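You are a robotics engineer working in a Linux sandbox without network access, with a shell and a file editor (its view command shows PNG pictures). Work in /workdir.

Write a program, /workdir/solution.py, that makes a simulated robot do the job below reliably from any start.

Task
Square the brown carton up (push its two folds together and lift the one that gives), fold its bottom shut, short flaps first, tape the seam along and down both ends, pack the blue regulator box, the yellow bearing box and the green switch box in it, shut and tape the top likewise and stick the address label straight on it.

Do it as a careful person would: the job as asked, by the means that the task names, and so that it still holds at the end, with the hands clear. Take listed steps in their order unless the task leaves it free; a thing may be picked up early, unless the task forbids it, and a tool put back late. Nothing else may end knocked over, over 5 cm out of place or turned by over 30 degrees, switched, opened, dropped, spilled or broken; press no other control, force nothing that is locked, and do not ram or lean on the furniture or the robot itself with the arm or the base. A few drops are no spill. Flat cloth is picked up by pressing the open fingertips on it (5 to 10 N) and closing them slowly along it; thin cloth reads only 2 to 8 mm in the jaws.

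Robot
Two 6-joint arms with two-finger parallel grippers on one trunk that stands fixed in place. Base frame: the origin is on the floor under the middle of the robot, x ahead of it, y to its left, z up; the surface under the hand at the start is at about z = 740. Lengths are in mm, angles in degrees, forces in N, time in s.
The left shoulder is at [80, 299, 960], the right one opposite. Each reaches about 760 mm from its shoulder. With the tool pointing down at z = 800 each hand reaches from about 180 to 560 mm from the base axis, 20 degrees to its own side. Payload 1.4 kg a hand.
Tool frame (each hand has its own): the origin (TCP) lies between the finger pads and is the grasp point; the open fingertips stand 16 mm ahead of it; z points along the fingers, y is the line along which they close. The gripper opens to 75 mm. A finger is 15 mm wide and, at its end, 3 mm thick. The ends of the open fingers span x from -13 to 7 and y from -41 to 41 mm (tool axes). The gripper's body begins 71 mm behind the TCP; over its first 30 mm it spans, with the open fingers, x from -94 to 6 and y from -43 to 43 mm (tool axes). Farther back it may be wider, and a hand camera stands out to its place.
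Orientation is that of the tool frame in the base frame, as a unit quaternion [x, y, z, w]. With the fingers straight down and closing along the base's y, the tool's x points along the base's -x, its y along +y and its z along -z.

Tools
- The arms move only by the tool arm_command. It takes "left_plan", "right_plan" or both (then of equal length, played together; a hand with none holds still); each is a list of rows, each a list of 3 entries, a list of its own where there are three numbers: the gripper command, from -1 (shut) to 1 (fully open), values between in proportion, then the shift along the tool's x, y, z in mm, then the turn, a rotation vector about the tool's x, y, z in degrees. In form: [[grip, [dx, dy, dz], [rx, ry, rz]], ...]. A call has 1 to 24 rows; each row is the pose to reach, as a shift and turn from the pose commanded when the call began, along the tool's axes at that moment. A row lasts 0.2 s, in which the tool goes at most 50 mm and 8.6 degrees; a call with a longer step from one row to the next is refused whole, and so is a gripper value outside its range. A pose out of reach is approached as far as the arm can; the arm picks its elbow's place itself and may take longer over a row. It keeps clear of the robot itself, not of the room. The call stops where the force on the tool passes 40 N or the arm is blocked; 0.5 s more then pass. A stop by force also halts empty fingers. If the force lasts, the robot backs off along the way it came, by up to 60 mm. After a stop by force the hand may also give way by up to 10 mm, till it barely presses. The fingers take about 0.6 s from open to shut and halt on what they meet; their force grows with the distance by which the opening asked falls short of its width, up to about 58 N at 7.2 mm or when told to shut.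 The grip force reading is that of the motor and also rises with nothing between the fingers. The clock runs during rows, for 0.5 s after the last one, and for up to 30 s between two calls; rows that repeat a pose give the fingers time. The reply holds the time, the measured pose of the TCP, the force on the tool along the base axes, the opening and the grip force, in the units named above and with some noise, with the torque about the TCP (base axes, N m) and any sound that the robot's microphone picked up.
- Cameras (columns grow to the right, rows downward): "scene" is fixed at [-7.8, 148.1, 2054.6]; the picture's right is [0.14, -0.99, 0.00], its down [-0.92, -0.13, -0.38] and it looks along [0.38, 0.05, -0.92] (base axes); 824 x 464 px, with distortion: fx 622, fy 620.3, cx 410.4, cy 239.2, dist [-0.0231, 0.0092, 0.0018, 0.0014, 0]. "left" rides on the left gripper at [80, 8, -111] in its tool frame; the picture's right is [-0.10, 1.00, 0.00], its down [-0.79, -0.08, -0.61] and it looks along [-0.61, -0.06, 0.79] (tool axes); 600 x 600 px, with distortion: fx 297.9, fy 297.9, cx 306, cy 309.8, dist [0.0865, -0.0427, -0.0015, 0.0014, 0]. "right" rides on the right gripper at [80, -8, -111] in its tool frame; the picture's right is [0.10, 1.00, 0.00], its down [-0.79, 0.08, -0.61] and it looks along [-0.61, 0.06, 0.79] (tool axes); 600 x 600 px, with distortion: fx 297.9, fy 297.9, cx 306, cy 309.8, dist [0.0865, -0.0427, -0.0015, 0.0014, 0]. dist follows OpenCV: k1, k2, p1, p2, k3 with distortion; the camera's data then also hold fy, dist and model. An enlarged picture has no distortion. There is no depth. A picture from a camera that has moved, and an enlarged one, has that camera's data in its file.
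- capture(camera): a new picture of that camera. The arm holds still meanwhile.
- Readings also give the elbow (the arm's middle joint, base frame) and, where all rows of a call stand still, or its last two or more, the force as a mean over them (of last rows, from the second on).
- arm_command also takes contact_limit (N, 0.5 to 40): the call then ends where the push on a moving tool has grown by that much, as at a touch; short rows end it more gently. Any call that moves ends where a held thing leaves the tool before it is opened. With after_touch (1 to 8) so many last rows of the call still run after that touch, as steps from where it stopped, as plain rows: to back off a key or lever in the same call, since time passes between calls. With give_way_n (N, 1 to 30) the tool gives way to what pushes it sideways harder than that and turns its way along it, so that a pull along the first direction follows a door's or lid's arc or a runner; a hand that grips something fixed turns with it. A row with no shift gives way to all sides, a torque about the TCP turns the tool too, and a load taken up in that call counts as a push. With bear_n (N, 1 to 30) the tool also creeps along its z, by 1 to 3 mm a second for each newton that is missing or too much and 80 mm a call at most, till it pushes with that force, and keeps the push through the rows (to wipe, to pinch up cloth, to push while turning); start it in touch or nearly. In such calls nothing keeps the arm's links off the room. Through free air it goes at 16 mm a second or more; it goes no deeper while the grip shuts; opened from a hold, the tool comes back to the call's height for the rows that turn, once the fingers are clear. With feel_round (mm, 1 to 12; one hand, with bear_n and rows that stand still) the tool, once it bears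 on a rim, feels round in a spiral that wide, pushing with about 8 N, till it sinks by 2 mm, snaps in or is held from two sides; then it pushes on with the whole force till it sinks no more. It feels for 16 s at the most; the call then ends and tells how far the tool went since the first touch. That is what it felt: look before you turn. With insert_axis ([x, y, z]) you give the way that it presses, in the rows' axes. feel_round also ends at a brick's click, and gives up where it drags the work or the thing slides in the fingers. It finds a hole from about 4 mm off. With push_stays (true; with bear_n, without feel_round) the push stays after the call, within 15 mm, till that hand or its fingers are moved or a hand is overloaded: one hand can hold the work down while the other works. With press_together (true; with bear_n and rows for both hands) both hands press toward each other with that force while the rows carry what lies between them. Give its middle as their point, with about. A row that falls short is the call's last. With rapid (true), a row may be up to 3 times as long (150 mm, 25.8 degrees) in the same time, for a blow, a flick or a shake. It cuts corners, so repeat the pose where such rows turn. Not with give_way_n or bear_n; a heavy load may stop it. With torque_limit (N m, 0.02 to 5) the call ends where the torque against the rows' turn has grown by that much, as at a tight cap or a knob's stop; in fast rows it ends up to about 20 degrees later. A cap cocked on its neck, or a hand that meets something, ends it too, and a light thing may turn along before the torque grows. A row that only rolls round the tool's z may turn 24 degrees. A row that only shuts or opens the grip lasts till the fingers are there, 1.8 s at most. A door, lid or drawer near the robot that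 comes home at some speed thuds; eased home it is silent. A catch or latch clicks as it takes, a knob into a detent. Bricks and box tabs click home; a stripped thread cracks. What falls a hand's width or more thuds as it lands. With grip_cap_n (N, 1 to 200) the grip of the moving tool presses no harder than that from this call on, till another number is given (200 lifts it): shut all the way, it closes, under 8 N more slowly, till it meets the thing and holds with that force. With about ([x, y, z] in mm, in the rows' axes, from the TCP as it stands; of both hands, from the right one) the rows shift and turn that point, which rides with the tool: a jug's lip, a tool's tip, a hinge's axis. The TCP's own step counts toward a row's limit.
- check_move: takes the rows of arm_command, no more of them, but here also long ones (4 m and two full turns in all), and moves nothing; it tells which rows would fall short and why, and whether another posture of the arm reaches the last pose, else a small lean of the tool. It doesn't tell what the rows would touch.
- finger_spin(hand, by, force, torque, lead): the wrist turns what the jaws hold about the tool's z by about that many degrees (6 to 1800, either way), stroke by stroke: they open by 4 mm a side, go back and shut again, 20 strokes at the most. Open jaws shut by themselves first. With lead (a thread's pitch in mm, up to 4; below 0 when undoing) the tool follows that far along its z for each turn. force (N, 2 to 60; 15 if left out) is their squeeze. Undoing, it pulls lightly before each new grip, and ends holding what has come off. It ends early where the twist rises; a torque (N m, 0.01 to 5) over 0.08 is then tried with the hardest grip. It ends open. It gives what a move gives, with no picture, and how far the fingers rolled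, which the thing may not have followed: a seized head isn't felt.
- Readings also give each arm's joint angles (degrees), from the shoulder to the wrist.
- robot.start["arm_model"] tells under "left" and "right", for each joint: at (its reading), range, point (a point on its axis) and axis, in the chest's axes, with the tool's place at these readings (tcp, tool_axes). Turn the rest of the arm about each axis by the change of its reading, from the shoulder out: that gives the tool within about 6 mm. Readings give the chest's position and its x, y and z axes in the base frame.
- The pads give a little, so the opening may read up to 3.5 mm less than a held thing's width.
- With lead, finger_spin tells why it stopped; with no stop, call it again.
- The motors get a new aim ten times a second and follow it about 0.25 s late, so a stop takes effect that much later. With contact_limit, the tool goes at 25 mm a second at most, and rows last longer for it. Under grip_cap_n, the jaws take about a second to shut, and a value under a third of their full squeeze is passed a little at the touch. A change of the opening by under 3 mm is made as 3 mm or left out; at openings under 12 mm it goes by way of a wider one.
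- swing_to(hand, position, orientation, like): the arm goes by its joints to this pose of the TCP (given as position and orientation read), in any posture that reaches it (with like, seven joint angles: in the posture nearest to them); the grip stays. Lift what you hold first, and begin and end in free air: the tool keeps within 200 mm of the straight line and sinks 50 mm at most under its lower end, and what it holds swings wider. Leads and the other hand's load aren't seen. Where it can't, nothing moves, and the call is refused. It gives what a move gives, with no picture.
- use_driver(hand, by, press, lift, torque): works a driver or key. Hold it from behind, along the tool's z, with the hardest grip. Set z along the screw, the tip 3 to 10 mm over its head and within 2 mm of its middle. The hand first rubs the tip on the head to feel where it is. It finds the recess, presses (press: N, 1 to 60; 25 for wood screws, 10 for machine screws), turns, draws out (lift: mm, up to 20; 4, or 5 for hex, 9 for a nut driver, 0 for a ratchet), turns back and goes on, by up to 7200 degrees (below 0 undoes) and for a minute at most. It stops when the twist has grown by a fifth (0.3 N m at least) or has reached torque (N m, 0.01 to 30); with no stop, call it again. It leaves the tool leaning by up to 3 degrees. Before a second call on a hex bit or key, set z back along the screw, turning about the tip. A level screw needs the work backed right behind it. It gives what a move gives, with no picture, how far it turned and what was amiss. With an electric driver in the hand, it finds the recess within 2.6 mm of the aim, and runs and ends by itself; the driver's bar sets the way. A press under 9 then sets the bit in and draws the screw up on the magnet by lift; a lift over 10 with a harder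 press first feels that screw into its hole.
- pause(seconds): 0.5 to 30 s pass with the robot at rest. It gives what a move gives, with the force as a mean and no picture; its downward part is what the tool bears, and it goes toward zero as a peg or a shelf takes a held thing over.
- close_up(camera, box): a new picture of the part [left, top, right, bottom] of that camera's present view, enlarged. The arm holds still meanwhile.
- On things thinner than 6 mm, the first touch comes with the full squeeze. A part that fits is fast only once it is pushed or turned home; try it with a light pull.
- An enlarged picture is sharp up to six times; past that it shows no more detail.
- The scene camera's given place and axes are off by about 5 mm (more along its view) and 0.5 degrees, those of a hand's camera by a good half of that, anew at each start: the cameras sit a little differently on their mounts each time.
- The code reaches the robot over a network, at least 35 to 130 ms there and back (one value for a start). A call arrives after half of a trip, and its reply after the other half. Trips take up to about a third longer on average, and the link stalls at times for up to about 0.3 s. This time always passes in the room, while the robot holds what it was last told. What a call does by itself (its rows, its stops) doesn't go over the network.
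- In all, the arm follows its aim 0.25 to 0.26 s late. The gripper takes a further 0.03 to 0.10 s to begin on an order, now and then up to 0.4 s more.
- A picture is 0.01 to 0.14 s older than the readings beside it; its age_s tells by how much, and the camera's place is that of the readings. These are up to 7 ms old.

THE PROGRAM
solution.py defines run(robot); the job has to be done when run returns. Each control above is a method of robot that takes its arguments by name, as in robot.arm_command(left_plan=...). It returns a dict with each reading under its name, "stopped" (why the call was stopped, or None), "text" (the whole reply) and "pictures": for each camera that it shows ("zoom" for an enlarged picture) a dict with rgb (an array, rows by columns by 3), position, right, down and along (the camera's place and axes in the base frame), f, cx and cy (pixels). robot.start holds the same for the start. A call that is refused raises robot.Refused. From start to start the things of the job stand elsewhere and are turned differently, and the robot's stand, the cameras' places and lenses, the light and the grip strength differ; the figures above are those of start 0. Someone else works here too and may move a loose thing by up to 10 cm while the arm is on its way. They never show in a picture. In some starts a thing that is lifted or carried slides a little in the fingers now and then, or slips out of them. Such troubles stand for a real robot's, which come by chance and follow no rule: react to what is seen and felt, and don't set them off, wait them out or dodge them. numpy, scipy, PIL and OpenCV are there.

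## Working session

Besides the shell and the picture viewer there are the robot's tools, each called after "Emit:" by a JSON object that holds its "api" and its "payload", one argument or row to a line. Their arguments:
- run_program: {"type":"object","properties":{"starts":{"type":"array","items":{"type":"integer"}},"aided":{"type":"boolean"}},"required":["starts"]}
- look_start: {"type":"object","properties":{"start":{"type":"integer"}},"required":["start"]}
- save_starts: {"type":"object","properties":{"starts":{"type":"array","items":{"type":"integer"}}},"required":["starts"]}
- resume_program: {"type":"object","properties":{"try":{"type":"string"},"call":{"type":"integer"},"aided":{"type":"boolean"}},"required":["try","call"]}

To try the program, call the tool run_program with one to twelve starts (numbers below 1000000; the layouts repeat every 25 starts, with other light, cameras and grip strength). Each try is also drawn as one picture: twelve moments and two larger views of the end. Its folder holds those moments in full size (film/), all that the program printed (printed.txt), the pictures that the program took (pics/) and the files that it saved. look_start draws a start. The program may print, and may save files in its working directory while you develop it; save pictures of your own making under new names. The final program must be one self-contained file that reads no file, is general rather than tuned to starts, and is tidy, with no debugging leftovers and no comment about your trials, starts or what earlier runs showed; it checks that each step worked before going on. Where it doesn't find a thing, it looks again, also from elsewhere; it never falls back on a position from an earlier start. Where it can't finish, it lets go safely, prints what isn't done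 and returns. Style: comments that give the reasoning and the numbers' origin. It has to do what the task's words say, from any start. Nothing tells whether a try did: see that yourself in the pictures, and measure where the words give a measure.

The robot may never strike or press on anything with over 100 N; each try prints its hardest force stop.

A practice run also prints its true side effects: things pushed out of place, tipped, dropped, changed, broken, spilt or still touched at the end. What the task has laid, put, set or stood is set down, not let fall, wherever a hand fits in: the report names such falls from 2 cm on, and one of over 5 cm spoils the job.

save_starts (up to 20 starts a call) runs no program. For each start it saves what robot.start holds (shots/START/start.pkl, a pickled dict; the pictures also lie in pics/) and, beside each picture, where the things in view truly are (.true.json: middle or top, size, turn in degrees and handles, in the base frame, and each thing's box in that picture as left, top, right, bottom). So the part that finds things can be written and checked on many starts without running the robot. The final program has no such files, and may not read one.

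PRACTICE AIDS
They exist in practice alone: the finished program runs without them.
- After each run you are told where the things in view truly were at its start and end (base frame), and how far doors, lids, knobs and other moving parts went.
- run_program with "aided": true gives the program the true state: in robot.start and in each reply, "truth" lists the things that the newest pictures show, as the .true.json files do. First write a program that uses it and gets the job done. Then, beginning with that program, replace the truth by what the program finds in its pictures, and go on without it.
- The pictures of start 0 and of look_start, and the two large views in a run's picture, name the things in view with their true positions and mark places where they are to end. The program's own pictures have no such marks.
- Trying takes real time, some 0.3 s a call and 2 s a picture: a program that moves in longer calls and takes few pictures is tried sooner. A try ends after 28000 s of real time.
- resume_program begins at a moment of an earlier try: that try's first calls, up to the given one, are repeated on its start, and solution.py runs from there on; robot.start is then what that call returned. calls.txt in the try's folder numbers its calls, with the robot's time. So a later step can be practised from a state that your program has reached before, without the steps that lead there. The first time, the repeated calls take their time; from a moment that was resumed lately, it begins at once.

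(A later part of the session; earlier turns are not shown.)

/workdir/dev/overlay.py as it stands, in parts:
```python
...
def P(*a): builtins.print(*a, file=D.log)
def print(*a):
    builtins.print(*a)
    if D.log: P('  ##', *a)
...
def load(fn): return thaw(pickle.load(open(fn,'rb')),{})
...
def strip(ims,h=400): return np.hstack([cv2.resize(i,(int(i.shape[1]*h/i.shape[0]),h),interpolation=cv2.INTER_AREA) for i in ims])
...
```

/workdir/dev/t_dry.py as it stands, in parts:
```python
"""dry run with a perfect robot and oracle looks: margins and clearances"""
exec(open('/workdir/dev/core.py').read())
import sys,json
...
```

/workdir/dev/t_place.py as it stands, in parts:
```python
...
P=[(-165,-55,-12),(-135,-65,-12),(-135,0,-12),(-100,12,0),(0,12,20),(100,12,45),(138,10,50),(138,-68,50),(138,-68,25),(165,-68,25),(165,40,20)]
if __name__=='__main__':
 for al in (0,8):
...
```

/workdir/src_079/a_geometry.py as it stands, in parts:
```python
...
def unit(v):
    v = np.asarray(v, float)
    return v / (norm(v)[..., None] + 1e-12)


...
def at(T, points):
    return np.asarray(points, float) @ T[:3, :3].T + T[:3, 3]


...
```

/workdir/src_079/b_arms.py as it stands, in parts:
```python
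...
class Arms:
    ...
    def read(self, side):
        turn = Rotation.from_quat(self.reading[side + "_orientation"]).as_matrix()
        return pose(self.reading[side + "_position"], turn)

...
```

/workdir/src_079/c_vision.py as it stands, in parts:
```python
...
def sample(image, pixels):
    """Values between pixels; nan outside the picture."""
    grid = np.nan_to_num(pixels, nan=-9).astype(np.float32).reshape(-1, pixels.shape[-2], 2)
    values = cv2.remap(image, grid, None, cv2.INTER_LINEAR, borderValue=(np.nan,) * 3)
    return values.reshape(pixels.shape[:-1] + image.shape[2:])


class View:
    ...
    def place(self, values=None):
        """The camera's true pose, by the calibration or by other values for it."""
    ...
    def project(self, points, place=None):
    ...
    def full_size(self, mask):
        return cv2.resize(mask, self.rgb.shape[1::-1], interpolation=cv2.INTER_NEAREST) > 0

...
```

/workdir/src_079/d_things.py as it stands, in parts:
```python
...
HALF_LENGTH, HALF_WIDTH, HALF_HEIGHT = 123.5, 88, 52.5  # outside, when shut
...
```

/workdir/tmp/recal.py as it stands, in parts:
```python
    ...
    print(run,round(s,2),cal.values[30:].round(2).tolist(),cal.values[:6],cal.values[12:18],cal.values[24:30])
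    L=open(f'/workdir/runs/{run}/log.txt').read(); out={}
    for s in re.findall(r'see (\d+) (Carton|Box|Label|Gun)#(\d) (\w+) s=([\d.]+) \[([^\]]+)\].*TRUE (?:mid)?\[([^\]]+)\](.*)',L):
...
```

View /workdir/runs/079_start42/film.png

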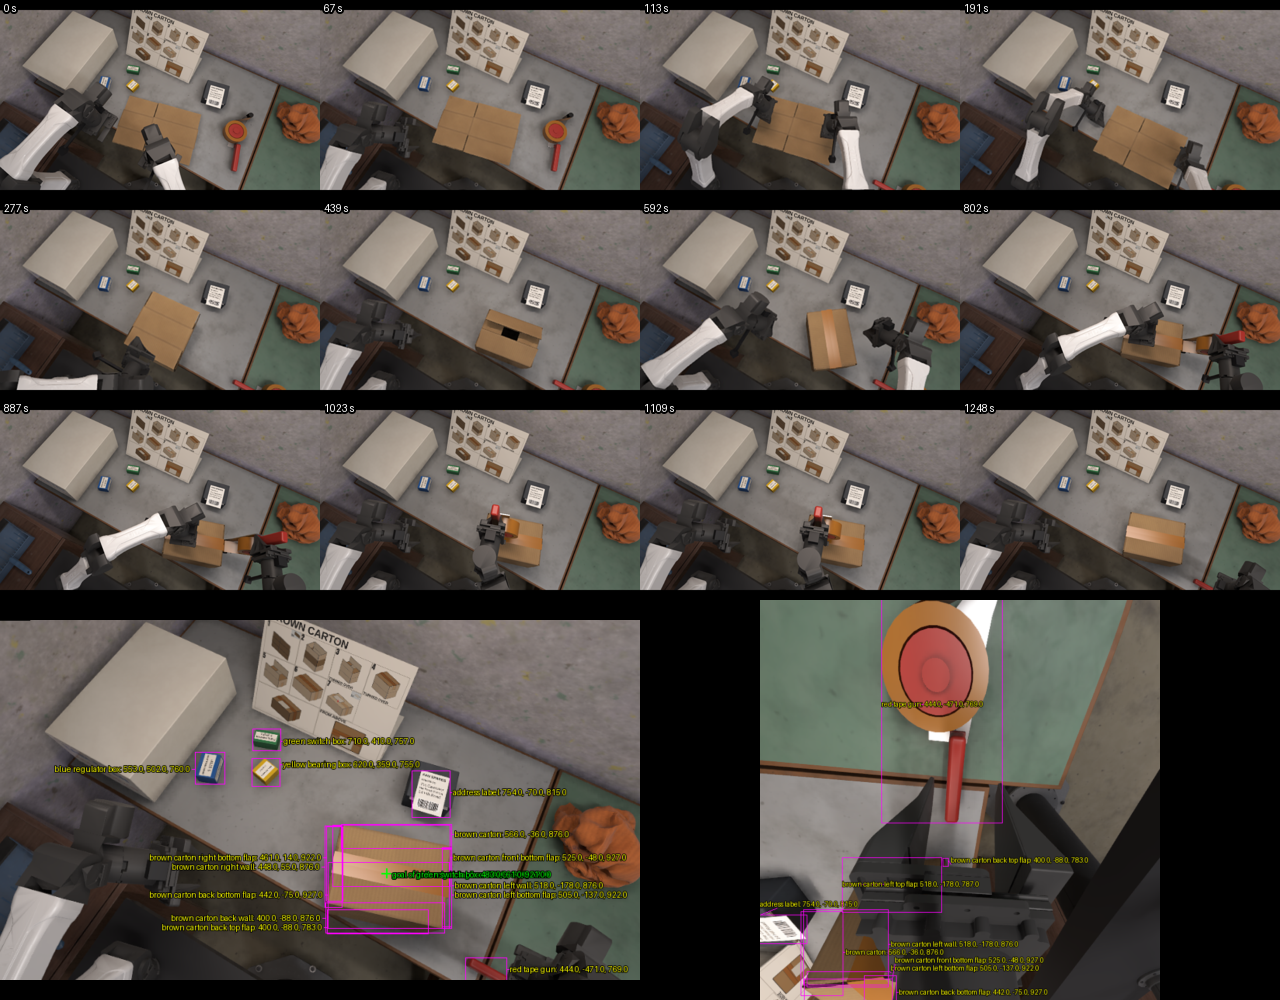

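```bash
cd /workdir && cat src/c_vision.py && cat dev/core.py
```

```text
# ---------------------------------------------------------------------------- pictures

class Calibration:
    """How far the cameras' given places and the joints' readings are off.

    Each camera has a shift and a turn, and each arm six joint offsets. The spreads are those of
    the robot's description: 5 mm and 0.5 degrees for the scene camera, a good half of that for
    a hand's, and a few degrees at the tool. The last three values, shared by the arms, are the
    degrees per N m by which their own weight bends them; a stretched arm hangs 11 mm lower for it.
    """

    SLOTS = {"scene": np.r_[0:6], "left": np.r_[6:18, 30:33], "right": np.r_[18:33]}
    SPREAD = np.array([6] * 3 + [0.5] * 3 + ([4] * 3 + [0.3] * 3 + [1.5] * 3 + [2] * 3) * 2
                      + [0.04, 0.03, 0.1])

    def __init__(self):
        self.values, self.made = np.r_[np.zeros(30), 0.06, 0.1, 0.3], False
        self.certainty = np.diag(1 / self.SPREAD ** 2)  # the inverse of the covariance
        self.grey = {}  # the table's colour in each camera

    def offsets(self, side, q, values=None):
        mine = (self.values if values is None else values)[self.SLOTS[side]]
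        return mine[6:12] + np.r_[0, mine[12:] * own_weight(side, q), 0, 0]

    def correction(self, side, q, values=None):
        """The motion that takes the tool from where it is read to where it is."""
        return tool_at(side, q + self.offsets(side, q, values)) @ inverse(tool_at(side, q))


def unglared(value, light, usual):
    """The glossy things pale where they mirror the lamp; they grow as much brighter than usual."""
    return value * np.clip(light / usual, 1, 2)


# Colours by a = ln(R / B) and b = ln(G / sqrt(R B)), both less the table's, and by brightness as
# a share of the table's. a and b hardly change with light or shade. Measured (a, b): board
# (0.55, 0.06), tape (1.05, 0.12), wooden furniture (0.5, -0.02), red (0.95, -0.38),
# yellow (1.1, 0.37), green (-0.12, 0.4), blue (-0.85, 0). Each ramp lies between neighbours.
# The floor under the table is as brown as board, but darker.
COLOURS = {
    "table": lambda a, b, light: ramp(light, 0.35, 0.6) * ramp(np.hypot(a, b), 0.3, 0.15),
    "board": lambda a, b, light: (ramp(a, 0.14, 0.42) * ramp(abs(b - 0.11 * a - 0.005), 0.072, 0.045)
                                  * ramp(light, 0.14, 0.27)),
    "tape": lambda a, b, light: ramp(a, 0.7, 0.9) * ramp(abs(b - 0.11 * a), 0.14, 0.09),
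    "red": lambda a, b, light: ramp(unglared(-b, light, 0.6), 0.12, 0.26) * ramp(a, 0.1, 0.25),
    "yellow": lambda a, b, light: ramp(b - 0.11 * a, 0.05, 0.14) * ramp(a, 0.25, 0.55),
    "green": lambda a, b, light: ramp(unglared(b, light, 0.6), 0.1, 0.28) * ramp(a, 0.3, 0.1),
    "blue": lambda a, b, light: ramp(unglared(-a, light, 0.6), 0.2, 0.55),
    "pale": lambda a, b, light: ramp(light, 0.5, 0.95) * ramp(abs(a), 0.42, 0.14),
}


def sample(image, pixels):
    """Values between pixels; nan outside the picture."""
    grid = np.nan_to_num(pixels, nan=-9).astype(np.float32).reshape(-1, pixels.shape[-2], 2)
    values = cv2.remap(image, grid, None, cv2.INTER_LINEAR, borderValue=(np.nan,) * 3)
    return values.reshape(pixels.shape[:-1] + image.shape[2:])


class View:
    """One picture, with its camera's data and with the robot's own parts marked as hidden."""

    def __init__(self, camera, picture, arms):
        self.camera, self.calibration = camera, arms.calibration
        self.rgb = picture["rgb"]
        self.given = pose(picture["position"],
                          np.column_stack([picture[k] for k in ("right", "down", "along")]))
        self.focal = np.array([picture["f"], picture.get("fy", picture["f"])])
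        self.centre = np.array([picture["cx"], picture["cy"]])
        self.lens = picture.get("dist", np.zeros(5))
        self.maps = {}
        if camera in SIDES:
            self.joints, self.tool = arms.read_joints(camera), arms.read(camera)
        balls = both(lambda side: arms.balls(side, arms.true_joints(side)))
        fingers = np.zeros((0, 4))
        if camera in SIDES:
            fingers = moved_balls(arms.where(camera), hand_balls(arms.opening(camera)))
            balls[camera] = arm_balls(camera, arms.true_joints(camera))
        self.hidden = self.covered_by(np.vstack(list(balls.values())))
        self.behind_fingers = self.covered_by(fingers)

    def place(self, values=None):
        """The camera's true pose, by the calibration or by other values for it."""
        values = self.calibration.values if values is None else values
        mine = values[Calibration.SLOTS[self.camera]]
        if self.camera == "scene":
            return pose(self.given[:3, 3] + mine[:3], rot_by(mine[3:]) @ self.given[:3, :3])
        return (self.calibration.correction(self.camera, self.joints, values)
                @ self.given @ pose(mine[:3], rot_by(mine[3:6])))

    def project(self, points, place=None):
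        local = at(inverse(self.place() if place is None else place), points)
        x, y = np.moveaxis(local[..., :2] / np.maximum(local[..., 2:], 1), -1, 0)
        k1, k2, p1, p2, k3 = self.lens
        # Past the picture's corners (r2 = 2.2) the lens polynomial folds back.
        r2 = np.where(x * x + y * y < 2.2, x * x + y * y, np.nan)
        k = 1 + r2 * (k1 + r2 * (k2 + r2 * k3))
        bent = [x * k + 2 * p1 * x * y + p2 * (r2 + 2 * x * x),
                y * k + 2 * p2 * x * y + p1 * (r2 + 2 * y * y)]
        return np.stack(bent, -1) * self.focal + self.centre

    def rays(self):
        """The directions of every sixth pixel, which is fine enough for masks."""
        rows, columns = self.rgb.shape[:2]
        v, u = np.mgrid[3:rows:6, 3:columns:6]
        bent = (np.stack([u, v], -1) - self.centre) / self.focal
        flat = cv2.undistortPoints(bent.reshape(-1, 1, 2), np.eye(3), np.array(self.lens))
        return unit(np.dstack([flat.reshape(bent.shape), np.ones(u.shape)])) @ self.place()[:3, :3].T

    def covered_by(self, balls):
        """The mask of the rays that meet any of the balls, grown by 5 mm."""
        centres = balls[:, :3] - self.place()[:3, 3]
        along = self.rays() @ centres.T
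        hit = (along > 0) & ((centres ** 2).sum(1) - along ** 2 < (balls[:, 3] + 5) ** 2)
        return hit.any(-1).astype(np.uint8)

    def hide_behind(self, T, half, height):
        """Also mark the rays that meet a block before they have come down to this height."""
        eye, rays = self.place()[:3, 3], self.rays()
        ends = (np.array([-half, half])[:, None, None] - at(inverse(T), eye)) / (rays @ T[:3, :3])
        enters, leaves = ends.min(0).max(-1), ends.max(0).min(-1)
        self.hidden |= (0 < enters) & (enters < leaves) & (eye[2] + enters * rays[..., 2] > height)

    def full_size(self, mask):
        return cv2.resize(mask, self.rgb.shape[1::-1], interpolation=cv2.INTER_NEAREST) > 0

    def table_colour(self):
        """The median of the brighter, greyer pixels on the table ahead of the robot."""
        x, y = np.mgrid[330:680:10, -300:500:10]
        image = self.rgb.astype(np.float32)
        image[self.full_size(self.hidden | self.behind_fingers)] = np.nan
        seen = sample(image, self.project(np.dstack([x, y, np.full(x.shape, TABLE)])))
        seen = seen[np.isfinite(seen).all(-1)] + 4
        if len(seen) < 100:
            raise Setback(f"the {self.camera} camera does not see the table")
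        seen = seen[seen.mean(1) > 0.6 * np.percentile(seen.mean(1), 75)]
        warmth = np.log(seen[:, 0] / seen[:, 2])
        return np.median(seen[abs(warmth - np.percentile(warmth, 20)) < 0.12], axis=0)

    def map(self, colour):
        """Per pixel: how much it is of this colour (nan where hidden), and its brightness."""
        if colour not in self.maps:
            if self.camera not in self.calibration.grey:
                self.calibration.grey[self.camera] = self.table_colour()
            grey = self.calibration.grey[self.camera].astype(np.float32)
            even = (cv2.GaussianBlur(self.rgb.astype(np.float32), (0, 0), 0.7) + 4) / grey
            r, g, b = cv2.split(np.log(even))
            light = even.mean(-1)
            # The green share is the noisier of the two.
            share = COLOURS[colour](r - b, cv2.GaussianBlur(g - (r + b) / 2, (0, 0), 1), light)
            # The balls are too coarse for the camera's own fingers; those are dark and grey.
            dull = cv2.GaussianBlur((light < 0.55) * (np.hypot(r - b, r - g) < 0.33) * 1.0,
                                    (0, 0), 1.5) > 0.4
            share[self.full_size(self.hidden) | dull & self.full_size(self.behind_fingers)] = np.nan
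            self.maps = {colour: np.dstack([share, light]).astype(np.float32)}
        return self.maps[colour]


def fingertips(views):
    """The pixels of one hand's two open fingertips, each with the point that it shows.

    They tie the camera to the fingers. The brightest of several pictures has only them dark.
    """
    view = views[0]
    light = cv2.GaussianBlur(np.max([v.rgb.mean(-1) for v in views], axis=0), (0, 0), 0.6)
    found = []
    for tip in ((5, 39.5, 16), (5, -39.5, 16)):
        u, v = view.project(at(view.tool, tip), view.given).astype(int)
        window = light[v - 25:v + 35, u - 30:u + 30]
        bright, dark = np.median(window[:10]), np.percentile(window, 10)
        parts = cv2.connectedComponents((window < (bright + dark) / 2).astype(np.uint8))[1]
        if bright > 1.8 * dark and parts[-1].any():
            rows, columns = np.nonzero(parts == np.bincount(parts[-1])[1:].argmax() + 1)
            top = rows.min()
            if top > 3:
                found.append((tip, (u - 30 + columns[rows <= top + 2].mean(), v - 25.5 + top)))
    return found


# ---------------------------------------------------------------------------- fitting outlines
# A model gives its flat faces, as an array (faces, 4 corners, 3), for a vector of values whose
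# first three are x, y and yaw.

def edge_points(faces, spacing):
    """Points along the faces' edges, as the numbers of two corners and the share between them."""
    first = np.arange(faces.size // 3)
    second = first // 4 * 4 + (first + 1) % 4
    corners = faces.reshape(-1, 3)
    counts = np.maximum(norm(corners[first] - corners[second]) // spacing, 1).astype(int)
    share = np.concatenate([(np.arange(n) + 0.5) / n for n in counts])
    return np.repeat(first, counts), np.repeat(second, counts), share[:, None]


def meeting(faces, eye, rays):
    """Which rays from `eye` meet any of the faces."""
    sides = np.cross(faces - eye, np.roll(faces, -1, axis=1) - eye)
    sides *= np.sign(np.einsum("fk,fk->f", sides[:, 0], faces[:, 2] - eye))[:, None, None]
    return (np.einsum("...k,fek->...fe", rays, sides) > 0).all(-1).any(-1)


def outline(faces, a, b, share, eye, focal):
    """Which edge points lie on the outline as seen from `eye`, and the way out from each."""
    corners = faces.reshape(-1, 3)
    rays = corners[a] * (1 - share) + corners[b] * share - eye
    across = unit(np.cross(rays, corners[b] - corners[a])) * norm(rays)[:, None] / focal
    # Slivers and slits a few pixels wide are lost in the blur.
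    near, far = meeting(faces, eye, rays + np.multiply.outer([(-2, 2), (-6, 6)], across))
    on = (near[0] != near[1]) & (near == far).all(0)
    return on, across * np.where(near[0], 1, -1)[:, None]


def find_edges(image, pixels, normals, reach):
    """How far out along each normal the colour ends; nan where it does not, and which were hidden."""
    steps = np.arange(-reach - 5, reach + 6)
    lines = sample(image, pixels[:, None] + steps[:, None] * normals[:, None])
    share, light = lines[..., 0], lines[..., 1]
    n = 2 * reach + 1
    fall = sum(share[:, 5 - k:5 - k + n] - share[:, 5 + k:5 + k + n] for k in (2, 3, 4)) / 3
    fall = np.nan_to_num(fall, nan=-1)
    best = (fall - 0.3 * np.abs(steps[5:-5]) / max(reach, 8)).argmax(1)
    row, window = np.arange(len(best))[:, None], best[:, None] + np.arange(1, 10)
    share, light = share[row, window], light[row, window]
    # Against a dark ground the colour bleeds outward, so brightness has a say in the last pixel.
    inside = np.minimum(share / np.maximum(share[:, :3].max(1), 0.3)[:, None], 1)
    inside *= ramp(light / light[:, :3].min(1)[:, None], 0.3, 0.8)
    first = inside[:, :4].argmax(1)
    offset = steps[best + 1] - 0.5 + first + (inside * (np.arange(9) >= first[:, None])).sum(1)
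    hidden = np.isnan(lines[:, reach:reach + 11, 0]).any(1)
    return np.where(fall[row[:, 0], best] > 0.5, offset, np.nan), hidden


def absorb(slopes, misses, weights, normals):
    """One view's normal equations. The whole view may be off by 0.8 pixels, which is allowed for."""
    A = np.c_[slopes, normals]
    H, g = A.T @ (A * weights[:, None]), A.T @ (misses * weights)
    K = H[:-2, -2:] @ np.linalg.inv(H[-2:, -2:] + np.eye(2) / 0.8 ** 2)
    return H[:-2, :-2] - K @ H[-2:, :-2], g[:-2] - K @ g[-2:]


def fit(model, guess, views, calibrate=False):
    """Move the model till its outline lies on the colour's edges, sought ever less far (mm).

    Returns the share of the outline in sight that agrees, and the values. With `calibrate`, the
    calibration is fitted along with the model, and kept if the outline agrees. Till there is
    one, the views disagree by 20 mm, so it is always fitted along.
    """
    calibration = views[0].calibration
    n = len(guess)
    start = np.r_[guess, calibration.values]
    prior = np.zeros((len(start), len(start)))
    prior[:n, :n], prior[n:, n:] = np.diag(1.0 / np.square(model.spread)), calibration.certainty
    tips = []
    for side in SIDES if calibrate else ():
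        own = [view for view in views if view.camera == side]
        tips += [(own[0], *tip) for tip in fingertips(own)] if own else []
    loose = calibrate or not calibration.made
    free = len(start) if loose else n
    state = start.copy()
    nudges = np.eye(len(start)) * 0.05
    for reach in np.repeat((40, 25, 15, 8, 4, 3) if loose else (25, 15, 8, 4, 3), 2):
        faces = model.faces(state[:n])
        a, b, share = edge_points(faces, model.spacing)
        corners = np.array([faces] + [model.faces((state + d)[:n]) for d in nudges[:n]])
        corners = corners.reshape(n + 1, -1, 3)
        points = corners[:, a] * (1 - share) + corners[:, b] * share
        H, g = prior.copy(), prior @ (start - state)
        agreeing = in_sight = 0
        for view in views:
            place = view.place(state[n:])
            on, outward = outline(faces, a, b, share, place[:3, 3], view.focal[0])
            on &= np.isfinite(view.project(points[0] + outward, place) + view.project(points[0], place))[:, 0]
            if not on.any():
                continue
            pixels = view.project(points[:, on], place)
            along = view.project(points[0, on] + unit(corners[0, b] - corners[0, a])[on], place)
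            normals = unit(np.nan_to_num(along - pixels[0])[:, ::-1] * (1, -1))
            step = view.project(points[0, on] + outward[on], place) - pixels[0]
            normals *= np.sign((normals * step).sum(1))[:, None]
            per_mm = view.focal[0] / norm(points[0, on] - place[:3, 3])
            far = int(np.clip(reach * np.median(per_mm), 4, 60))
            misses, hidden = find_edges(view.map(model.colour), pixels[0], normals, far)
            agreeing += (np.abs(misses[~hidden]) < 1.5 + 2.5 * per_mm[~hidden]).sum()
            in_sight += (~hidden).sum()
            slopes = np.zeros((len(misses), len(start)))
            slopes[:, :n] = ((pixels[1:] - pixels[0]) * normals).sum(-1).T / 0.05
            for i in n + Calibration.SLOTS[view.camera] if loose else ():
                moved = view.project(points[0, on], view.place((state + nudges[i])[n:]))
                slopes[:, i] = ((moved - pixels[0]) * normals).sum(-1) / 0.05
            good = np.isfinite(misses + slopes.sum(1))
            # An edge is off by 2 pixels and 2.5 mm; far misses count less.
            weights = 1 / ((2 ** 2 + (2.5 * per_mm[good]) ** 2) * (1 + (misses[good] / (0.15 * far + 0.8)) ** 2))
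            view_H, view_g = absorb(slopes[good], misses[good], weights, normals[good])
            H, g = H + view_H, g + view_g
        for view, tip, pixel in tips:
            def seen(values):
                mount = values[Calibration.SLOTS[view.camera]]
                return view.project(at(view.tool, tip), view.given @ pose(mount[:3], rot_by(mount[3:6])))
            slopes = np.array([seen((state + d)[n:]) - seen(state[n:]) for d in nudges]) / 0.05
            H, g = H + slopes @ slopes.T, g + slopes @ (pixel - seen(state[n:]))
        state[:free] += np.linalg.solve(H[:free, :free], g[:free])
    # The few points added count against a fit that rests on very little.
    support = agreeing / (in_sight + 8)
    if calibrate and support >= model.enough:
        calibration.values, calibration.made = state[n:], True
        calibration.certainty = H[n:, n:] - H[n:, :n] @ np.linalg.solve(H[:n, :n], H[:n, n:])
    return support, state[:n]


def search(model, views, radius, turn):
    """The three best places for the model within a radius and a turn, by the colour it covers."""
    guess, step = model.values, model.spacing
    points, weights = model.probes(np.r_[0, 0, 0, guess[3:]])
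    n, rim = int(radius // step), int(norm(points[:, :2]).max() // step) + 1
    grid = np.dstack(np.mgrid[-n - rim:n + rim + 1, -n - rim:n + rim + 1]) * step + guess[:2]
    heights = np.round(points[:, 2] / step) * step
    layers = {}
    for height in set(heights):
        plane = np.dstack([grid, np.full(grid.shape[:2], height)])
        seen = np.array([sample(view.map(model.colour), view.project(plane))[..., 0] for view in views])
        # The mean over the views; a place that none of them shows tells a little against.
        layers[height] = (np.nansum(seen, axis=0) + 0.03) / (np.isfinite(seen).sum(0) + 0.1)
    yaws = guess[2] + np.arange(-turn, turn + 1, 10)
    scores = np.zeros((len(yaws), 2 * n + 1, 2 * n + 1))
    for score, yaw in zip(scores, yaws):
        cells = np.round(at(spot(0, 0, yaw), points)[:, :2] / step).astype(int) + rim
        for (i, j), height, weight in zip(cells, heights, weights):
            score += weight * layers[height][i:i + 2 * n + 1, j:j + 2 * n + 1]
    for _ in range(3):
        k, i, j = np.unravel_index(scores.argmax(), scores.shape)
        yield np.r_[grid[i + rim, j + rim], yaws[k], guess[3:]]
        scores[max(k - 2, 0):k + 3, max(i - 2, 0):i + 3, max(j - 2, 0):j + 3] = -np.inf


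def coverage(model, values, views):
    """By how much area the model's silhouette covers more of its colour than of others."""
    faces, total = model.faces(values), 0
    for view in views:
        eye = view.place()[:3, 3]
        seen = view.map(model.colour)[3::6, 3::6, 0][meeting(faces, eye, view.rays())]
        total += np.nansum(seen - 0.5) * (norm(faces.mean((0, 1)) - eye) / view.focal[0]) ** 2
    return total


def locate(models, views, radius, turn):
    """The support, values and model of the best fit: where a model is expected, else round there."""
    def support(result):
        return result[0]

    best = [(*fit(model, model.values, views), model) for model in models]
    searches = [search(model, views, radius, turn) for model in models]
    for _ in range(3):
        if max(map(support, best)) < models[0].plenty:
            best = [max(old, (*fit(model, next(places), views), model), key=support)
                    for old, model, places in zip(best, models, searches)]
    # Models that differ by a flap share most of their outline, so the area decides between them.
    rivals = [result for result in best if support(result) >= min(models[0].enough, max(map(support, best)))]
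    areas = [coverage(model, values, views) for _, values, model in rivals]
    return next(result for result, area in zip(rivals, areas) if area >= max(areas) - 0.02 * abs(area))


def table_edge(views):
    """A frame on the table's near edge, x inward: the line along which its colour begins."""
    x, y = np.mgrid[130:480:3, -250:450:10]
    lines = []
    for turn in range(-50, 51, 2):
        points = at(spot(0, 0, turn), np.dstack([x, y, 0 * x]))
        seen = np.array([sample(view.map("table"), view.project(points))[..., 0] for view in views])
        rise = seen[:, 4:] - seen[:, :-4]
        score = np.nansum(rise, axis=(0, 2)) / (np.isfinite(rise).sum((0, 2)) + 30)
        lines.append((score.max(), turn, x[score.argmax() + 2, 0]))
    score, turn, distance = max(lines)
    if score < 0.3:
        raise Setback("the table's edge is not to be seen")
    return spot(0, 0, turn) @ pose((distance, 0, 0))
import glob
for f in sorted(glob.glob('/workdir/src/[a-g]_*.py')): exec(compile(open(f).read(),f,'exec'),globals())
exec(open('/workdir/dev/overlay.py').read().split('def carton_truth')[0],globals())
del print
class Fake:
    class Refused(Exception): pass
    def __init__(s,r): s.start=r
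def shade(view,colour,im):
    m=view.map(colour)[...,0]; im[np.isnan(m)]=im[np.isnan(m)]*.6+np.array([70,0,0]); return im
def sheet(ims,cols,w,fn='/workdir/tmp/m.png'):
    T=[cv2.resize(i,(w,int(i.shape[0]*w/i.shape[1])),interpolation=cv2.INTER_AREA) for i in ims]; R=[]
    for j in range(0,len(T),cols):
        row=T[j:j+cols]; h=max(len(t) for t in row); row=np.hstack([np.pad(t,((0,h-len(t)),(0,0),(0,0))) for t in row]); R.append(np.pad(row,((0,0),(0,cols*w-row.shape[1]),(0,0))))
    cv2.imwrite(fn,np.vstack(R))
```

```bash
cd /workdir && cat src/d_things.py
```

```text
# ---------------------------------------------------------------------------- the things

def rectangle(x0, x1, y0, y1, z0, z1=None):
    """A face that is level along x and goes from height z0 at y0 to z1 at y1."""
    z1 = z0 if z1 is None else z1
    return [(x0, y0, z0), (x1, y0, z0), (x1, y1, z1), (x0, y1, z1)]


def cuboid(centre, size):
    square = np.array(rectangle(-1, 1, -1, 1, 1))
    sides = [np.roll(square * (1, 1, s), k, axis=1) for k in range(3) for s in (1, -1)]
    return np.array(sides) * size / 2 + centre


def face_points(faces, shares=(0.15, 0.5, 0.85)):
    weights = [((1 - u) * (1 - v), u * (1 - v), u * v, (1 - u) * v) for u in shares for v in shares]
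    return (np.array(weights) @ faces).reshape(-1, 3)


# The middles of both arms' reach and of the left one's, round which things are first sought.
AHEAD, LEFT = (480, 0, 0), (480, 380, 0)


class Thing:
    """A rigid thing on a level surface. `values` holds its x, y and yaw as last seen."""

    spacing = 8  # mm between the points on its outline
    spread = (40, 40, 20)  # how far its values may be from a guess
    enough, plenty = 0.5, 0.7  # shares of the outline that have to agree, and that end a search

    def __init__(self, name, colour, local, height, values):
        self.name, self.colour, self.local, self.height = name, colour, np.array(local), height
        self.values = np.array(values, float)

    @property
    def frame(self):
        return spot(*self.values[:3], self.height)

    def faces(self, values):
        return at(spot(*values[:3], self.height), self.local)

    def probes(self, values):
        """Points with weights: above 0 where the colour should show, below where it should not."""
        points = face_points(self.faces(values))
        return points, np.ones(len(points))

    def block(self):
        """A box round the thing, as its pose and half sizes."""
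        corners = at(inverse(self.frame), self.faces(self.values)).reshape(-1, 3)
        low, high = corners.min(0), corners.max(0)
        return self.frame @ pose((low + high) / 2), (high - low) / 2


class Box(Thing):
    spacing = 6
    enough, plenty = 0.5, 0.65  # the stickers leave little colour at the ends

    def __init__(self, name, size):
        self.size, self.width = np.array(size), size[1]
        self.balls = np.array([(0, 0, 0, norm(self.size) / 2)])
        super().__init__(name, name.split()[0], cuboid(0, self.size), TABLE + size[2] / 2, LEFT)

    def probes(self, values):
        points = face_points(self.faces(values), (0.08, 0.92))
        return points, np.ones(len(points))


class Gun(Thing):
    """The tape gun on its side: x to its nose, z up. Its red hub and handle are what is sought."""

    ROLLER = np.array([141.5, -50.5, 0])  # the pressing roller's middle; its radius is 12
    WEIGHT, MASS_CENTRE = 4.7, (20, 0, 0)
    width = 20  # of the handle
    balls = np.array([(-135, -17, 0, 22), (-95, -17, 0, 22), (-55, -17, 0, 22), (39, 9.5, 0, 60),
                      (105, -25, 0, 30), (138, -45, 0, 30)])

    def __init__(self):
        rim = [(39 + 36 * cosd(a), 9.5 + 36 * sind(a), 24) for a in np.arange(0, 390, 15)]
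        hub = [[(39, 9.5, 24), *rim[i:i + 3]] for i in range(0, 24, 2)]
        handle = cuboid((-87, -17, 0), np.array([131, 20, 34]))
        super().__init__("tape gun", "red", [*hub, *handle], TABLE + 29, AHEAD)

    def probes(self, values):
        # Without the places beside the handle and round the hub, any big red thing would do.
        red = face_points(self.local, (0.3, 0.7))
        beside = [(x, y, 0) for x in range(-150, -20, 12) for y in (-42, 8)]
        beside += [(39 + 50 * cosd(a), 9.5 + 50 * sind(a), 24) for a in range(0, 360, 12)]
        weights = np.r_[np.ones(len(red)), -np.ones(len(beside))]
        return at(spot(*values[:3], self.height), np.vstack([red, beside])), weights

    def block(self):
        return self.frame, np.array([154, 63, 29])


class Label(Thing):
    """The label, x along it. On its dark feeder, the end toward -x stands out by 30 mm."""

    LENGTH, FEEDER = 114, 75  # the feeder's height
    width, balls = 0, np.array([(0, 0, -15, 45), (40, 0, -30, 40)])  # it droops from the jaws
    enough, plenty = 0.4, 0.55  # the free end does not stand out from the table

    def __init__(self, values=AHEAD, height=TABLE + FEEDER):
        super().__init__("label", "pale", [rectangle(-57, 57, -38, 38, 0)], height, values)

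    def probes(self, values):
        ring = [(x, y, 0) for x in range(-20, 71, 18) for y in (-48, 48)]
        ring += [(70, y, 0) for y in range(-36, 37, 18)]
        inside = face_points(self.local, (0.04, 0.35, 0.65, 0.96))
        signs = np.r_[np.ones(len(inside)), -np.ones(len(ring))]
        return at(spot(*values[:3], self.height), np.vstack([inside, ring])), signs

    def block(self):
        return self.frame @ pose((14, 0, -37)), np.array([72, 60, 38])


# The carton, measured in the pictures: its creases run round 240 x 170, the board is 3 thick, the
# long walls are 102 high and the end walls 94, and all flaps are 85 long.
LONG, WIDE, FLAP = 240, 170, 85
HALF_LENGTH, HALF_WIDTH, HALF_HEIGHT = 123.5, 88, 52.5  # outside, when shut
FLAPS = ("near", "far", "left", "right")


class FlatCarton(Thing):
    """The flat carton. Its frame lies under the middle of the lower long wall, x along the tube.

    That wall ends at the left fold (y = 120); the right fold is at y = -290.
    """

    spacing = 12
    enough, plenty = 0.6, 0.8

    def __init__(self, values=AHEAD):
        faces = [rectangle(-51, 51, -290, -50, 13), rectangle(-47, 47, -50, 120, 13, 7.5)]
        for s in (1, -1):
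            faces += [rectangle(51 * s, 136 * s, -287, -53, 13),
                      rectangle(47 * s, 132 * s, -47, 117, 13, 7.5),
                      rectangle(51 * s, 136 * s, -47, 117, 3)]
        super().__init__("carton", "board", faces, TABLE, values)

    def probes(self, values):
        x, y = np.mgrid[-150:151:30, -310:141:30]
        points = np.dstack([x, y, np.full(x.shape, 10)]).reshape(-1, 3)
        inside = (abs(points[:, 0]) < 136) & (abs(points[:, 1] + 85) < 205)
        return at(spot(*values[:3]), points), np.where(inside, 1, -1)


class Carton(Thing):
    """The opened carton. Values: x, y, yaw, the angle of its corners and those of four flaps.

    Standing, its frame lies on the upper flaps as they will be when shut, y along the seam, and
    the flaps are the upper ones. Lying, it is that of the flat carton, and they are those toward
    the robot. Flap angles count from upright (0) to shut (90).
    """

    spacing = 12
    enough, plenty = 0.55, 0.75

    def __init__(self, values, lying=False, other_end=0, taped=False):
        self.name, self.colour, self.values = "carton", "board", np.array(values, float)
        self.lying, self.other_end, self.taped = lying, other_end, taped
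        self.height = TABLE if lying else TABLE + HALF_HEIGHT + (HALF_HEIGHT if other_end else 136)
        # Tape makes it rigid; without it the corners are soft.
        corners = 1 if taped or other_end else 30 if lying else 8
        self.spread = (40, 40, 20, corners) + ((1, 1, 1, 1) if taped else (20, 20, 6, 6))

    def but(self, place=None, **flaps):
        """The same carton at another x, y and yaw, or with other flap angles."""
        angles = [flaps.get(flap, self.angle(flap)) for flap in FLAPS]
        values = [*(self.values[:3] if place is None else place), self.values[3], *angles]
        return Carton(values, self.lying, self.other_end, self.taped)

    def angle(self, flap):
        return self.values[4 + FLAPS.index(flap)]

    @staticmethod
    def walls(corner):
        """Each wall's middle, the way in from it, and its half width and half height."""
        across = np.array([sind(corner), -cosd(corner), 0])
        inward = np.cross(across, Z)
        return {"near": (-across * WIDE / 2, X, LONG / 2, 51), "far": (across * WIDE / 2, -X, LONG / 2, 51),
                "left": (Y * LONG / 2, inward, WIDE / 2, 47),
                "right": (-Y * LONG / 2, -inward, WIDE / 2, 47)}

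    def tube(self, values):
        """The pose of the tube's middle; z points to the working end."""
        if self.lying:
            middle = (0, -WIDE / 2 * cosd(values[3]), 3 + WIDE / 2 * sind(values[3]))
            return spot(*values[:3]) @ pose(middle, rot(Y, -90))
        return spot(*values[:3], self.height - HALF_HEIGHT)

    def faces(self, values):
        faces = []
        for (middle, inward, half, high), angle in zip(self.walls(values[3]).values(), values[4:]):
            side = np.cross(inward, Z)
            outer, edge = middle - 2.5 * inward, (half + 2) * side
            faces.append([outer + u * edge + v * high * Z for u, v in ((-1, -1), (1, -1), (1, 1), (-1, 1))])
            for up, a in ((Z, angle), (-Z, self.other_end)):
                crease, edge = middle - 1.5 * inward + high * up, (half - 2) * side
                flap = FLAP * (sind(a) * inward + cosd(a) * up)
                faces.append([crease - edge, crease + edge, crease + edge + flap, crease - edge + flap])
        return at(self.tube(values), faces)

    def crease(self, flap):
        """The middle of an upper flap's crease, and the level way in from it."""
        middle, inward, _, high = self.walls(self.values[3])[flap]
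        tube = self.tube(self.values)
        return at(tube, middle - 1.5 * inward + high * Z), tube[:3, :3] @ inward
```

```bash
cd /workdir && cat > dev/tapes.py <<'E'
# tapes.py RUN... : rectified right wall / top / left wall at each tape check
import sys,re
exec(open('/workdir/dev/core.py').read())
def checks(run):
    last=None; out=[]
    for l in open(f'/workdir/runs/{run}/log.txt'):
        m=re.match(r'  see (\d+) Carton\S* \S+ s=\S+ \[(.*?)\]',l)
        if m: last=(int(m[1]),np.array(m[2].split(),float))
        if l.startswith('  tape [') and (not out or out[-1][0]!=last[0]): out.append((*last,l.strip().replace('np.','').replace('_','')))
    return out
def get(run,n,v):
    d=load(f'/workdir/runs/{run}/v{n:04d}.pkl'); c=[m for m in d['models'] if m.taped][0]; c.values=v
    return c,d['views']
if __name__=='__main__':
  ims=[]
  for run in sys.argv[1:]:
    run,_,sel=run.partition(':'); C=checks(run)
    for k,(n,v,res) in enumerate(C):
        if sel and str(k) not in sel.split(','): continue
        c,views=get(run,n,v); S=c.frame; W={w.camera:w for w in views}
        def rect(w,P):
            if w is None: return np.zeros(P.shape[:2]+(3,),np.uint8)
            return np.nan_to_num(sample(w.rgb.astype(np.float32),w.project(at(S,P))))[...,::-1].astype(np.uint8)
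        a,d=np.meshgrid(np.arange(-60,60.),np.arange(-10,100.))
        wall=lambda s: np.dstack([a,0*a+s*HALF_LENGTH,-d])
        u,x=np.meshgrid(np.arange(135,-135.,-1),np.arange(55,-55.,-1)); top=np.dstack([x,u,0*u])
        im=np.hstack([rect(W.get('right'),wall(-1)),rect(W.get('left'),wall(1))]+[rect(W.get(k),top) for k in('scene','right','left')])
        cv2.putText(im,f'{run[-2:]} {n} {res[5:]}',(245,12),0,.45,(255,255,255),1); ims.append(im)
  cv2.imwrite('/workdir/tmp/m.png',np.vstack(ims)); print(len(ims))
E
python3 dev/tapes.py 079_start38 079_start42:0,1,2,3
```

```text
12
```

View /workdir/tmp/m.png

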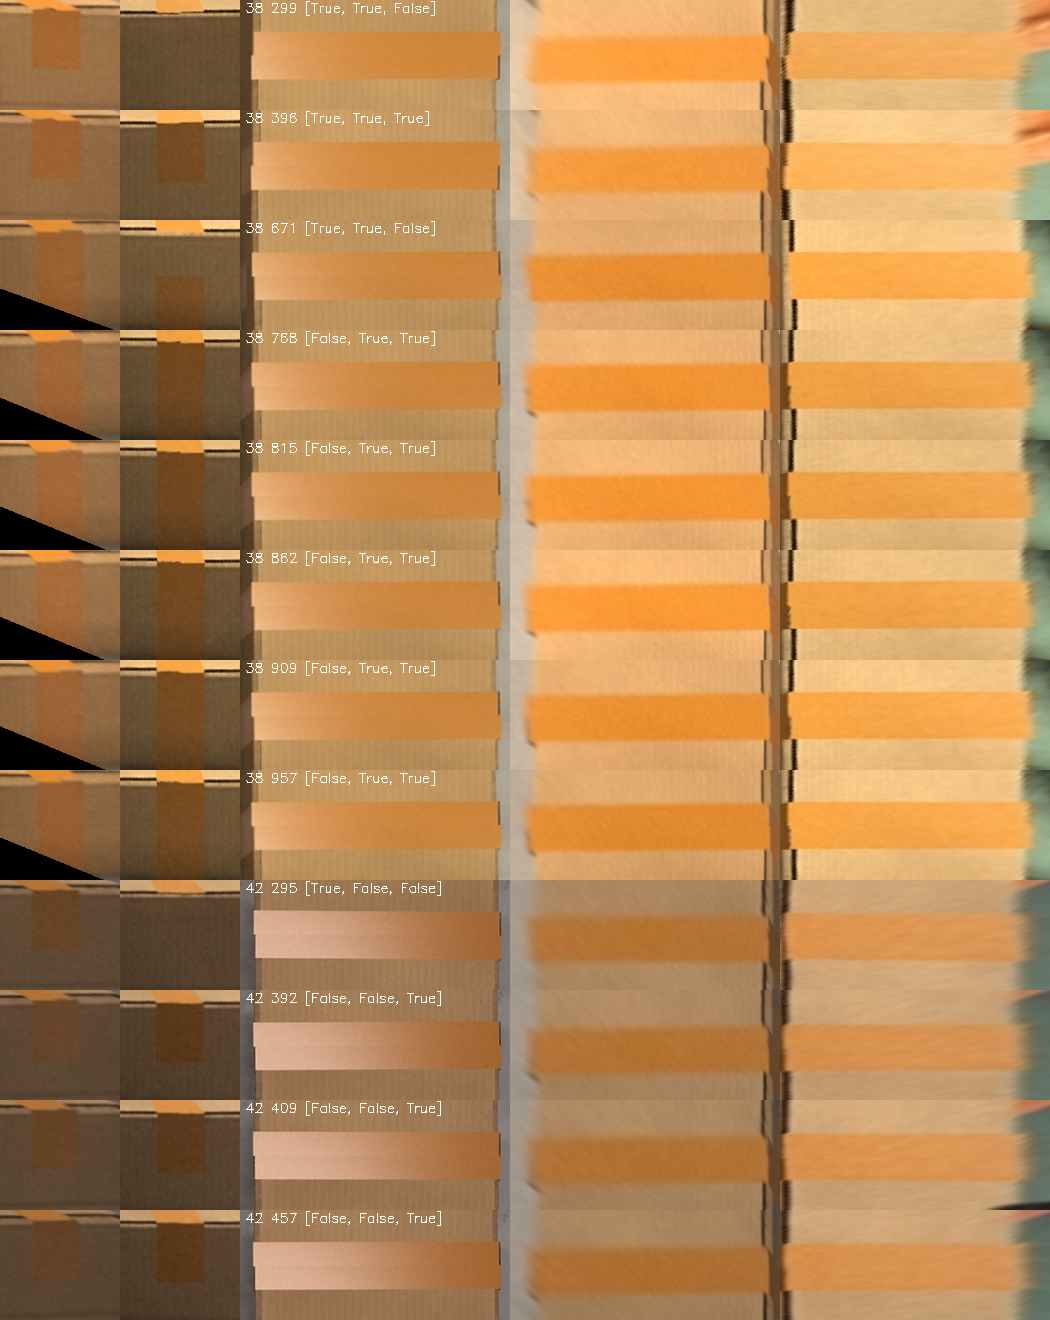

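```bash
cd /workdir && cat > tmp/t_tapec.py <<'E'
import sys,glob,os
sys.argv=['x']; __name__='x'
exec(open('/workdir/dev/tapes.py').read())
np.set_printoptions(precision=2,suppress=True,linewidth=220)
def contrast(view,P,across):
    im=cv2.GaussianBlur(view.rgb.astype(np.float32),(0,0),1)+4
    im[view.full_size(view.hidden)]=np.nan
    s=np.log(sample(im,view.project(P+np.multiply.outer([-45,-38,-10,0,10,38,45],across)[:,None])))
    a=s[...,0]-s[...,2]
    return a[2:5].mean(0)-a[[0,1,5,6]].mean(0)
for d in sorted(glob.glob('runs/079_*')):
    run=os.path.basename(d)
    for n,v,res in checks(run)[:5]:
        c,views=get(run,n,v); S=c.frame; out=''
        for nm,P,N in (('R',[(0,-HALF_LENGTH,-d) for d in range(12,43,6)],-S[:3,1]),('T',[(0,u,0) for u in range(-110,111,10)],Z),('L',[(0,HALF_LENGTH,-d) for d in range(12,43,6)],S[:3,1])):
            P=at(S,P); out+=' | '+nm
            for w in views:
                f=unit(w.place()[:3,3]-P.mean(0))@N
                if f>.12:
                    k=contrast(w,P,S[:3,0]); out+=f' {w.camera[0]}({f:.1f}) {np.nanmin(k):.2f}..{np.nanmax(k):.2f}'+('?' if np.isnan(k).any() else '')
        print(run[-2:],n,out.replace('0.','.'))
E
python3 tmp/t_tapec.py 2>&1 | grep -v Warn
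```

```text
27 298  | R r(.4) .5...54 | T s(.9) -.21...29 l(.2) .25...38 r(.3) .4...65 | L s(.2) -.0...02 l(.9) -.01...01
27 403  | R r(.4) -.01...00 | T s(.9) -.2...28 l(.2) .22...39 r(.3) .46...64 | L s(.2) .01...02 l(.9) .54...57
27 450  | R r(.4) .39...43 | T s(.9) -.21...29 l(.2) .24...39 r(.3) .49...65 | L s(.2) -.0...04 l(.9) .62...64
27 753  | R r(.4) .37...42 | T s(.9) -.18...25 l(.4) .45...57 r(.5) .67...80 | L s(.2) -.0...03 l(.8) -.02...00
27 849  | R r(.4) .31...36 | T s(.9) -.17...25 l(.4) .45...57 r(.5) .67...79 | L s(.2) -.07..-.06 l(.8) .39...48
29 383  | R r(.4) .4...44 | T s(.9) .49...78 l(.3) .25...48 r(.3) .6...72 | L s(.2) -.01...16 l(.9) -.02...02
29 480  | R r(.4) .38...43 | T s(.9) .48...78 l(.2) .24...48 r(.3) .61...72 | L s(.2) -.12..-.01 l(.9) .54...57
29 818  | R r(.4) .35...37 | T s(.9) .41...73 l(.4) .49...68 r(.5) .74...82 | L s(.2) -.04...09 l(.8) -.01...01
29 916  | R r(.4) .28...31 | T s(.9) .42...75 l(.4) .46...68 r(.5) .73...81 | L s(.2) -.18..-.09 l(.8) .51...60
34 325  | R r(.4) .36...42 | T s(.9) .5...66 l(.2) .15...50 r(.3) .53...72 | L s(.3) -.0...10 l(.9) -.02...01
34 422  | R r(.4) .36...40 | T s(.9) .49...65 l(.3) .15...50 r(.3) .58...72 | L s(.4) .12...20 l(.9) .52...54
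34 701  | R r(.4) .39...45 | T s(.9) .44...60 l(.4) .51...68 r(.5) .73...82 | L s(.3) .0...08 l(.8) -.01...04
34 798  | R r(.4) .32...35 | T s(.9) .42...61 l(.4) .52...69 r(.5) .73...85 | L s(.3) .05...12 l(.8) .51...66
36 298  | R r(.4) .41...48 | T s(1.0) -.09...60 l(.2) .29...47 r(.3) .35...68 | L s(.2) -.0...02 l(.9) -.01...00
36 395  | R r(.4) .38...44 | T s(1.0) -.09...60 l(.2) .28...47 r(.3) .42...68 | L s(.2) -.08..-.08 l(.9) .6...64
36 698  | R r(.4) .33...42 | T s(1.0) -.12...55 l(.4) .44...64 r(.5) .7...82 | L s(.1) -.07...03 l(.8) -.01...01
36 795  | R r(.4) .28...38 | T s(1.0) -.1...57 l(.4) .46...64 r(.5) .69...82 | L s(.1) -.17..-.15 l(.8) .46...61
38 299  | R r(.4) .37...43 | T s(.9) .04...54 l(.3) .11...46 r(.3) .41...69 | L s(.2) .02...05 l(.9) -.01...02
38 396  | R r(.4) .33...39 | T s(.9) .02...54 l(.3) .08...42 r(.3) .46...69 | L s(.2) -.05..-.03 l(.9) .43...47
38 671  | R r(.4) .34...38 | T s(1.0) -.01...49 l(.4) .43...65 r(.5) .74...83 | L s(.1) -.04...05 l(.8) -.02...01
38 768  | R r(.4) .27...30 | T s(1.0) -.03...49 l(.4) .44...67 r(.5) .73...82 | L s(.1) -.12..-.10 l(.8) .47...58
38 815  | R r(.4) .26...31 | T s(1.0) -.02...50 l(.4) .45...66 r(.5) .73...82 | L s(.1) -.12..-.09 l(.8) .5...56
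42 295  | R r(.4) .33...38 | T s(1.0) -.22...47 l(.2) .26...48 r(.3) .49...67 | L l(.9) -.02...00
42 392  | R r(.3) .27...31 | T s(1.0) -.23...50 l(.2) .26...49 r(.3) .47...65 | L l(.9) .5...57
42 409  | R r(.4) .3...34 | T s(1.0) -.23...45 l(.2) .19...49 r(.3) .47...65 | L l(.9) .42...48
42 457  | R r(.4) .29...34 | T s(1.0) -.23...48 l(.2) .25...49 r(.3) .47...65 | L l(.9) .49...56
42 506  | R r(.3) .23...26 | T s(1.0) -.23...51 l(.2) .25...48 r(.3) .51...65 | L l(.9) .51...58
44 298  | R r(.4) .43...47 | T s(.9) .12...42 l(.3) .01...29 r(.3) .52...67 | L s(.2) .01...06 l(.9) -.01...01
44 395  | R r(.4) .4...45 | T s(.9) .14...41 l(.3) -.02...29 r(.3) .52...67 | L s(.2) -.03...06 l(.9) .48...49
45 313  | R r(.4) .37...43 | T s(.9) .31...67 l(.2) .17...40 r(.3) .45...59 | L s(.2) .01...05 l(.9) -.0...03
45 411  | R r(.4) .33...37 | T s(.9) .29...68 l(.2) .23...45 r(.3) .48...60 | L s(.3) .04...08 l(.9) .48...51
47 306  | R r(.4) .34...40 | T s(1.0) -.31...42 l(.2) .24...43 r(.3) .46...68 | L l(.9) -.01...01
47 410  | R r(.4) .35...41 | T s(1.0) -.31...41 l(.3) .19...44 r(.3) .52...68 | L l(.9) .43...46
49 297  | R r(.4) .35...39 | T s(.9) .32...46 l(.2) .33...47 r(.3) .56...69 | L s(.3) -.02...01 l(.9) -.01...00
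49 394  | R r(.4) .34...37 | T s(.9) .24...45 l(.3) .33...51 r(.3) .54...71 | L s(.3) .04...12 l(.9) .65...68
```

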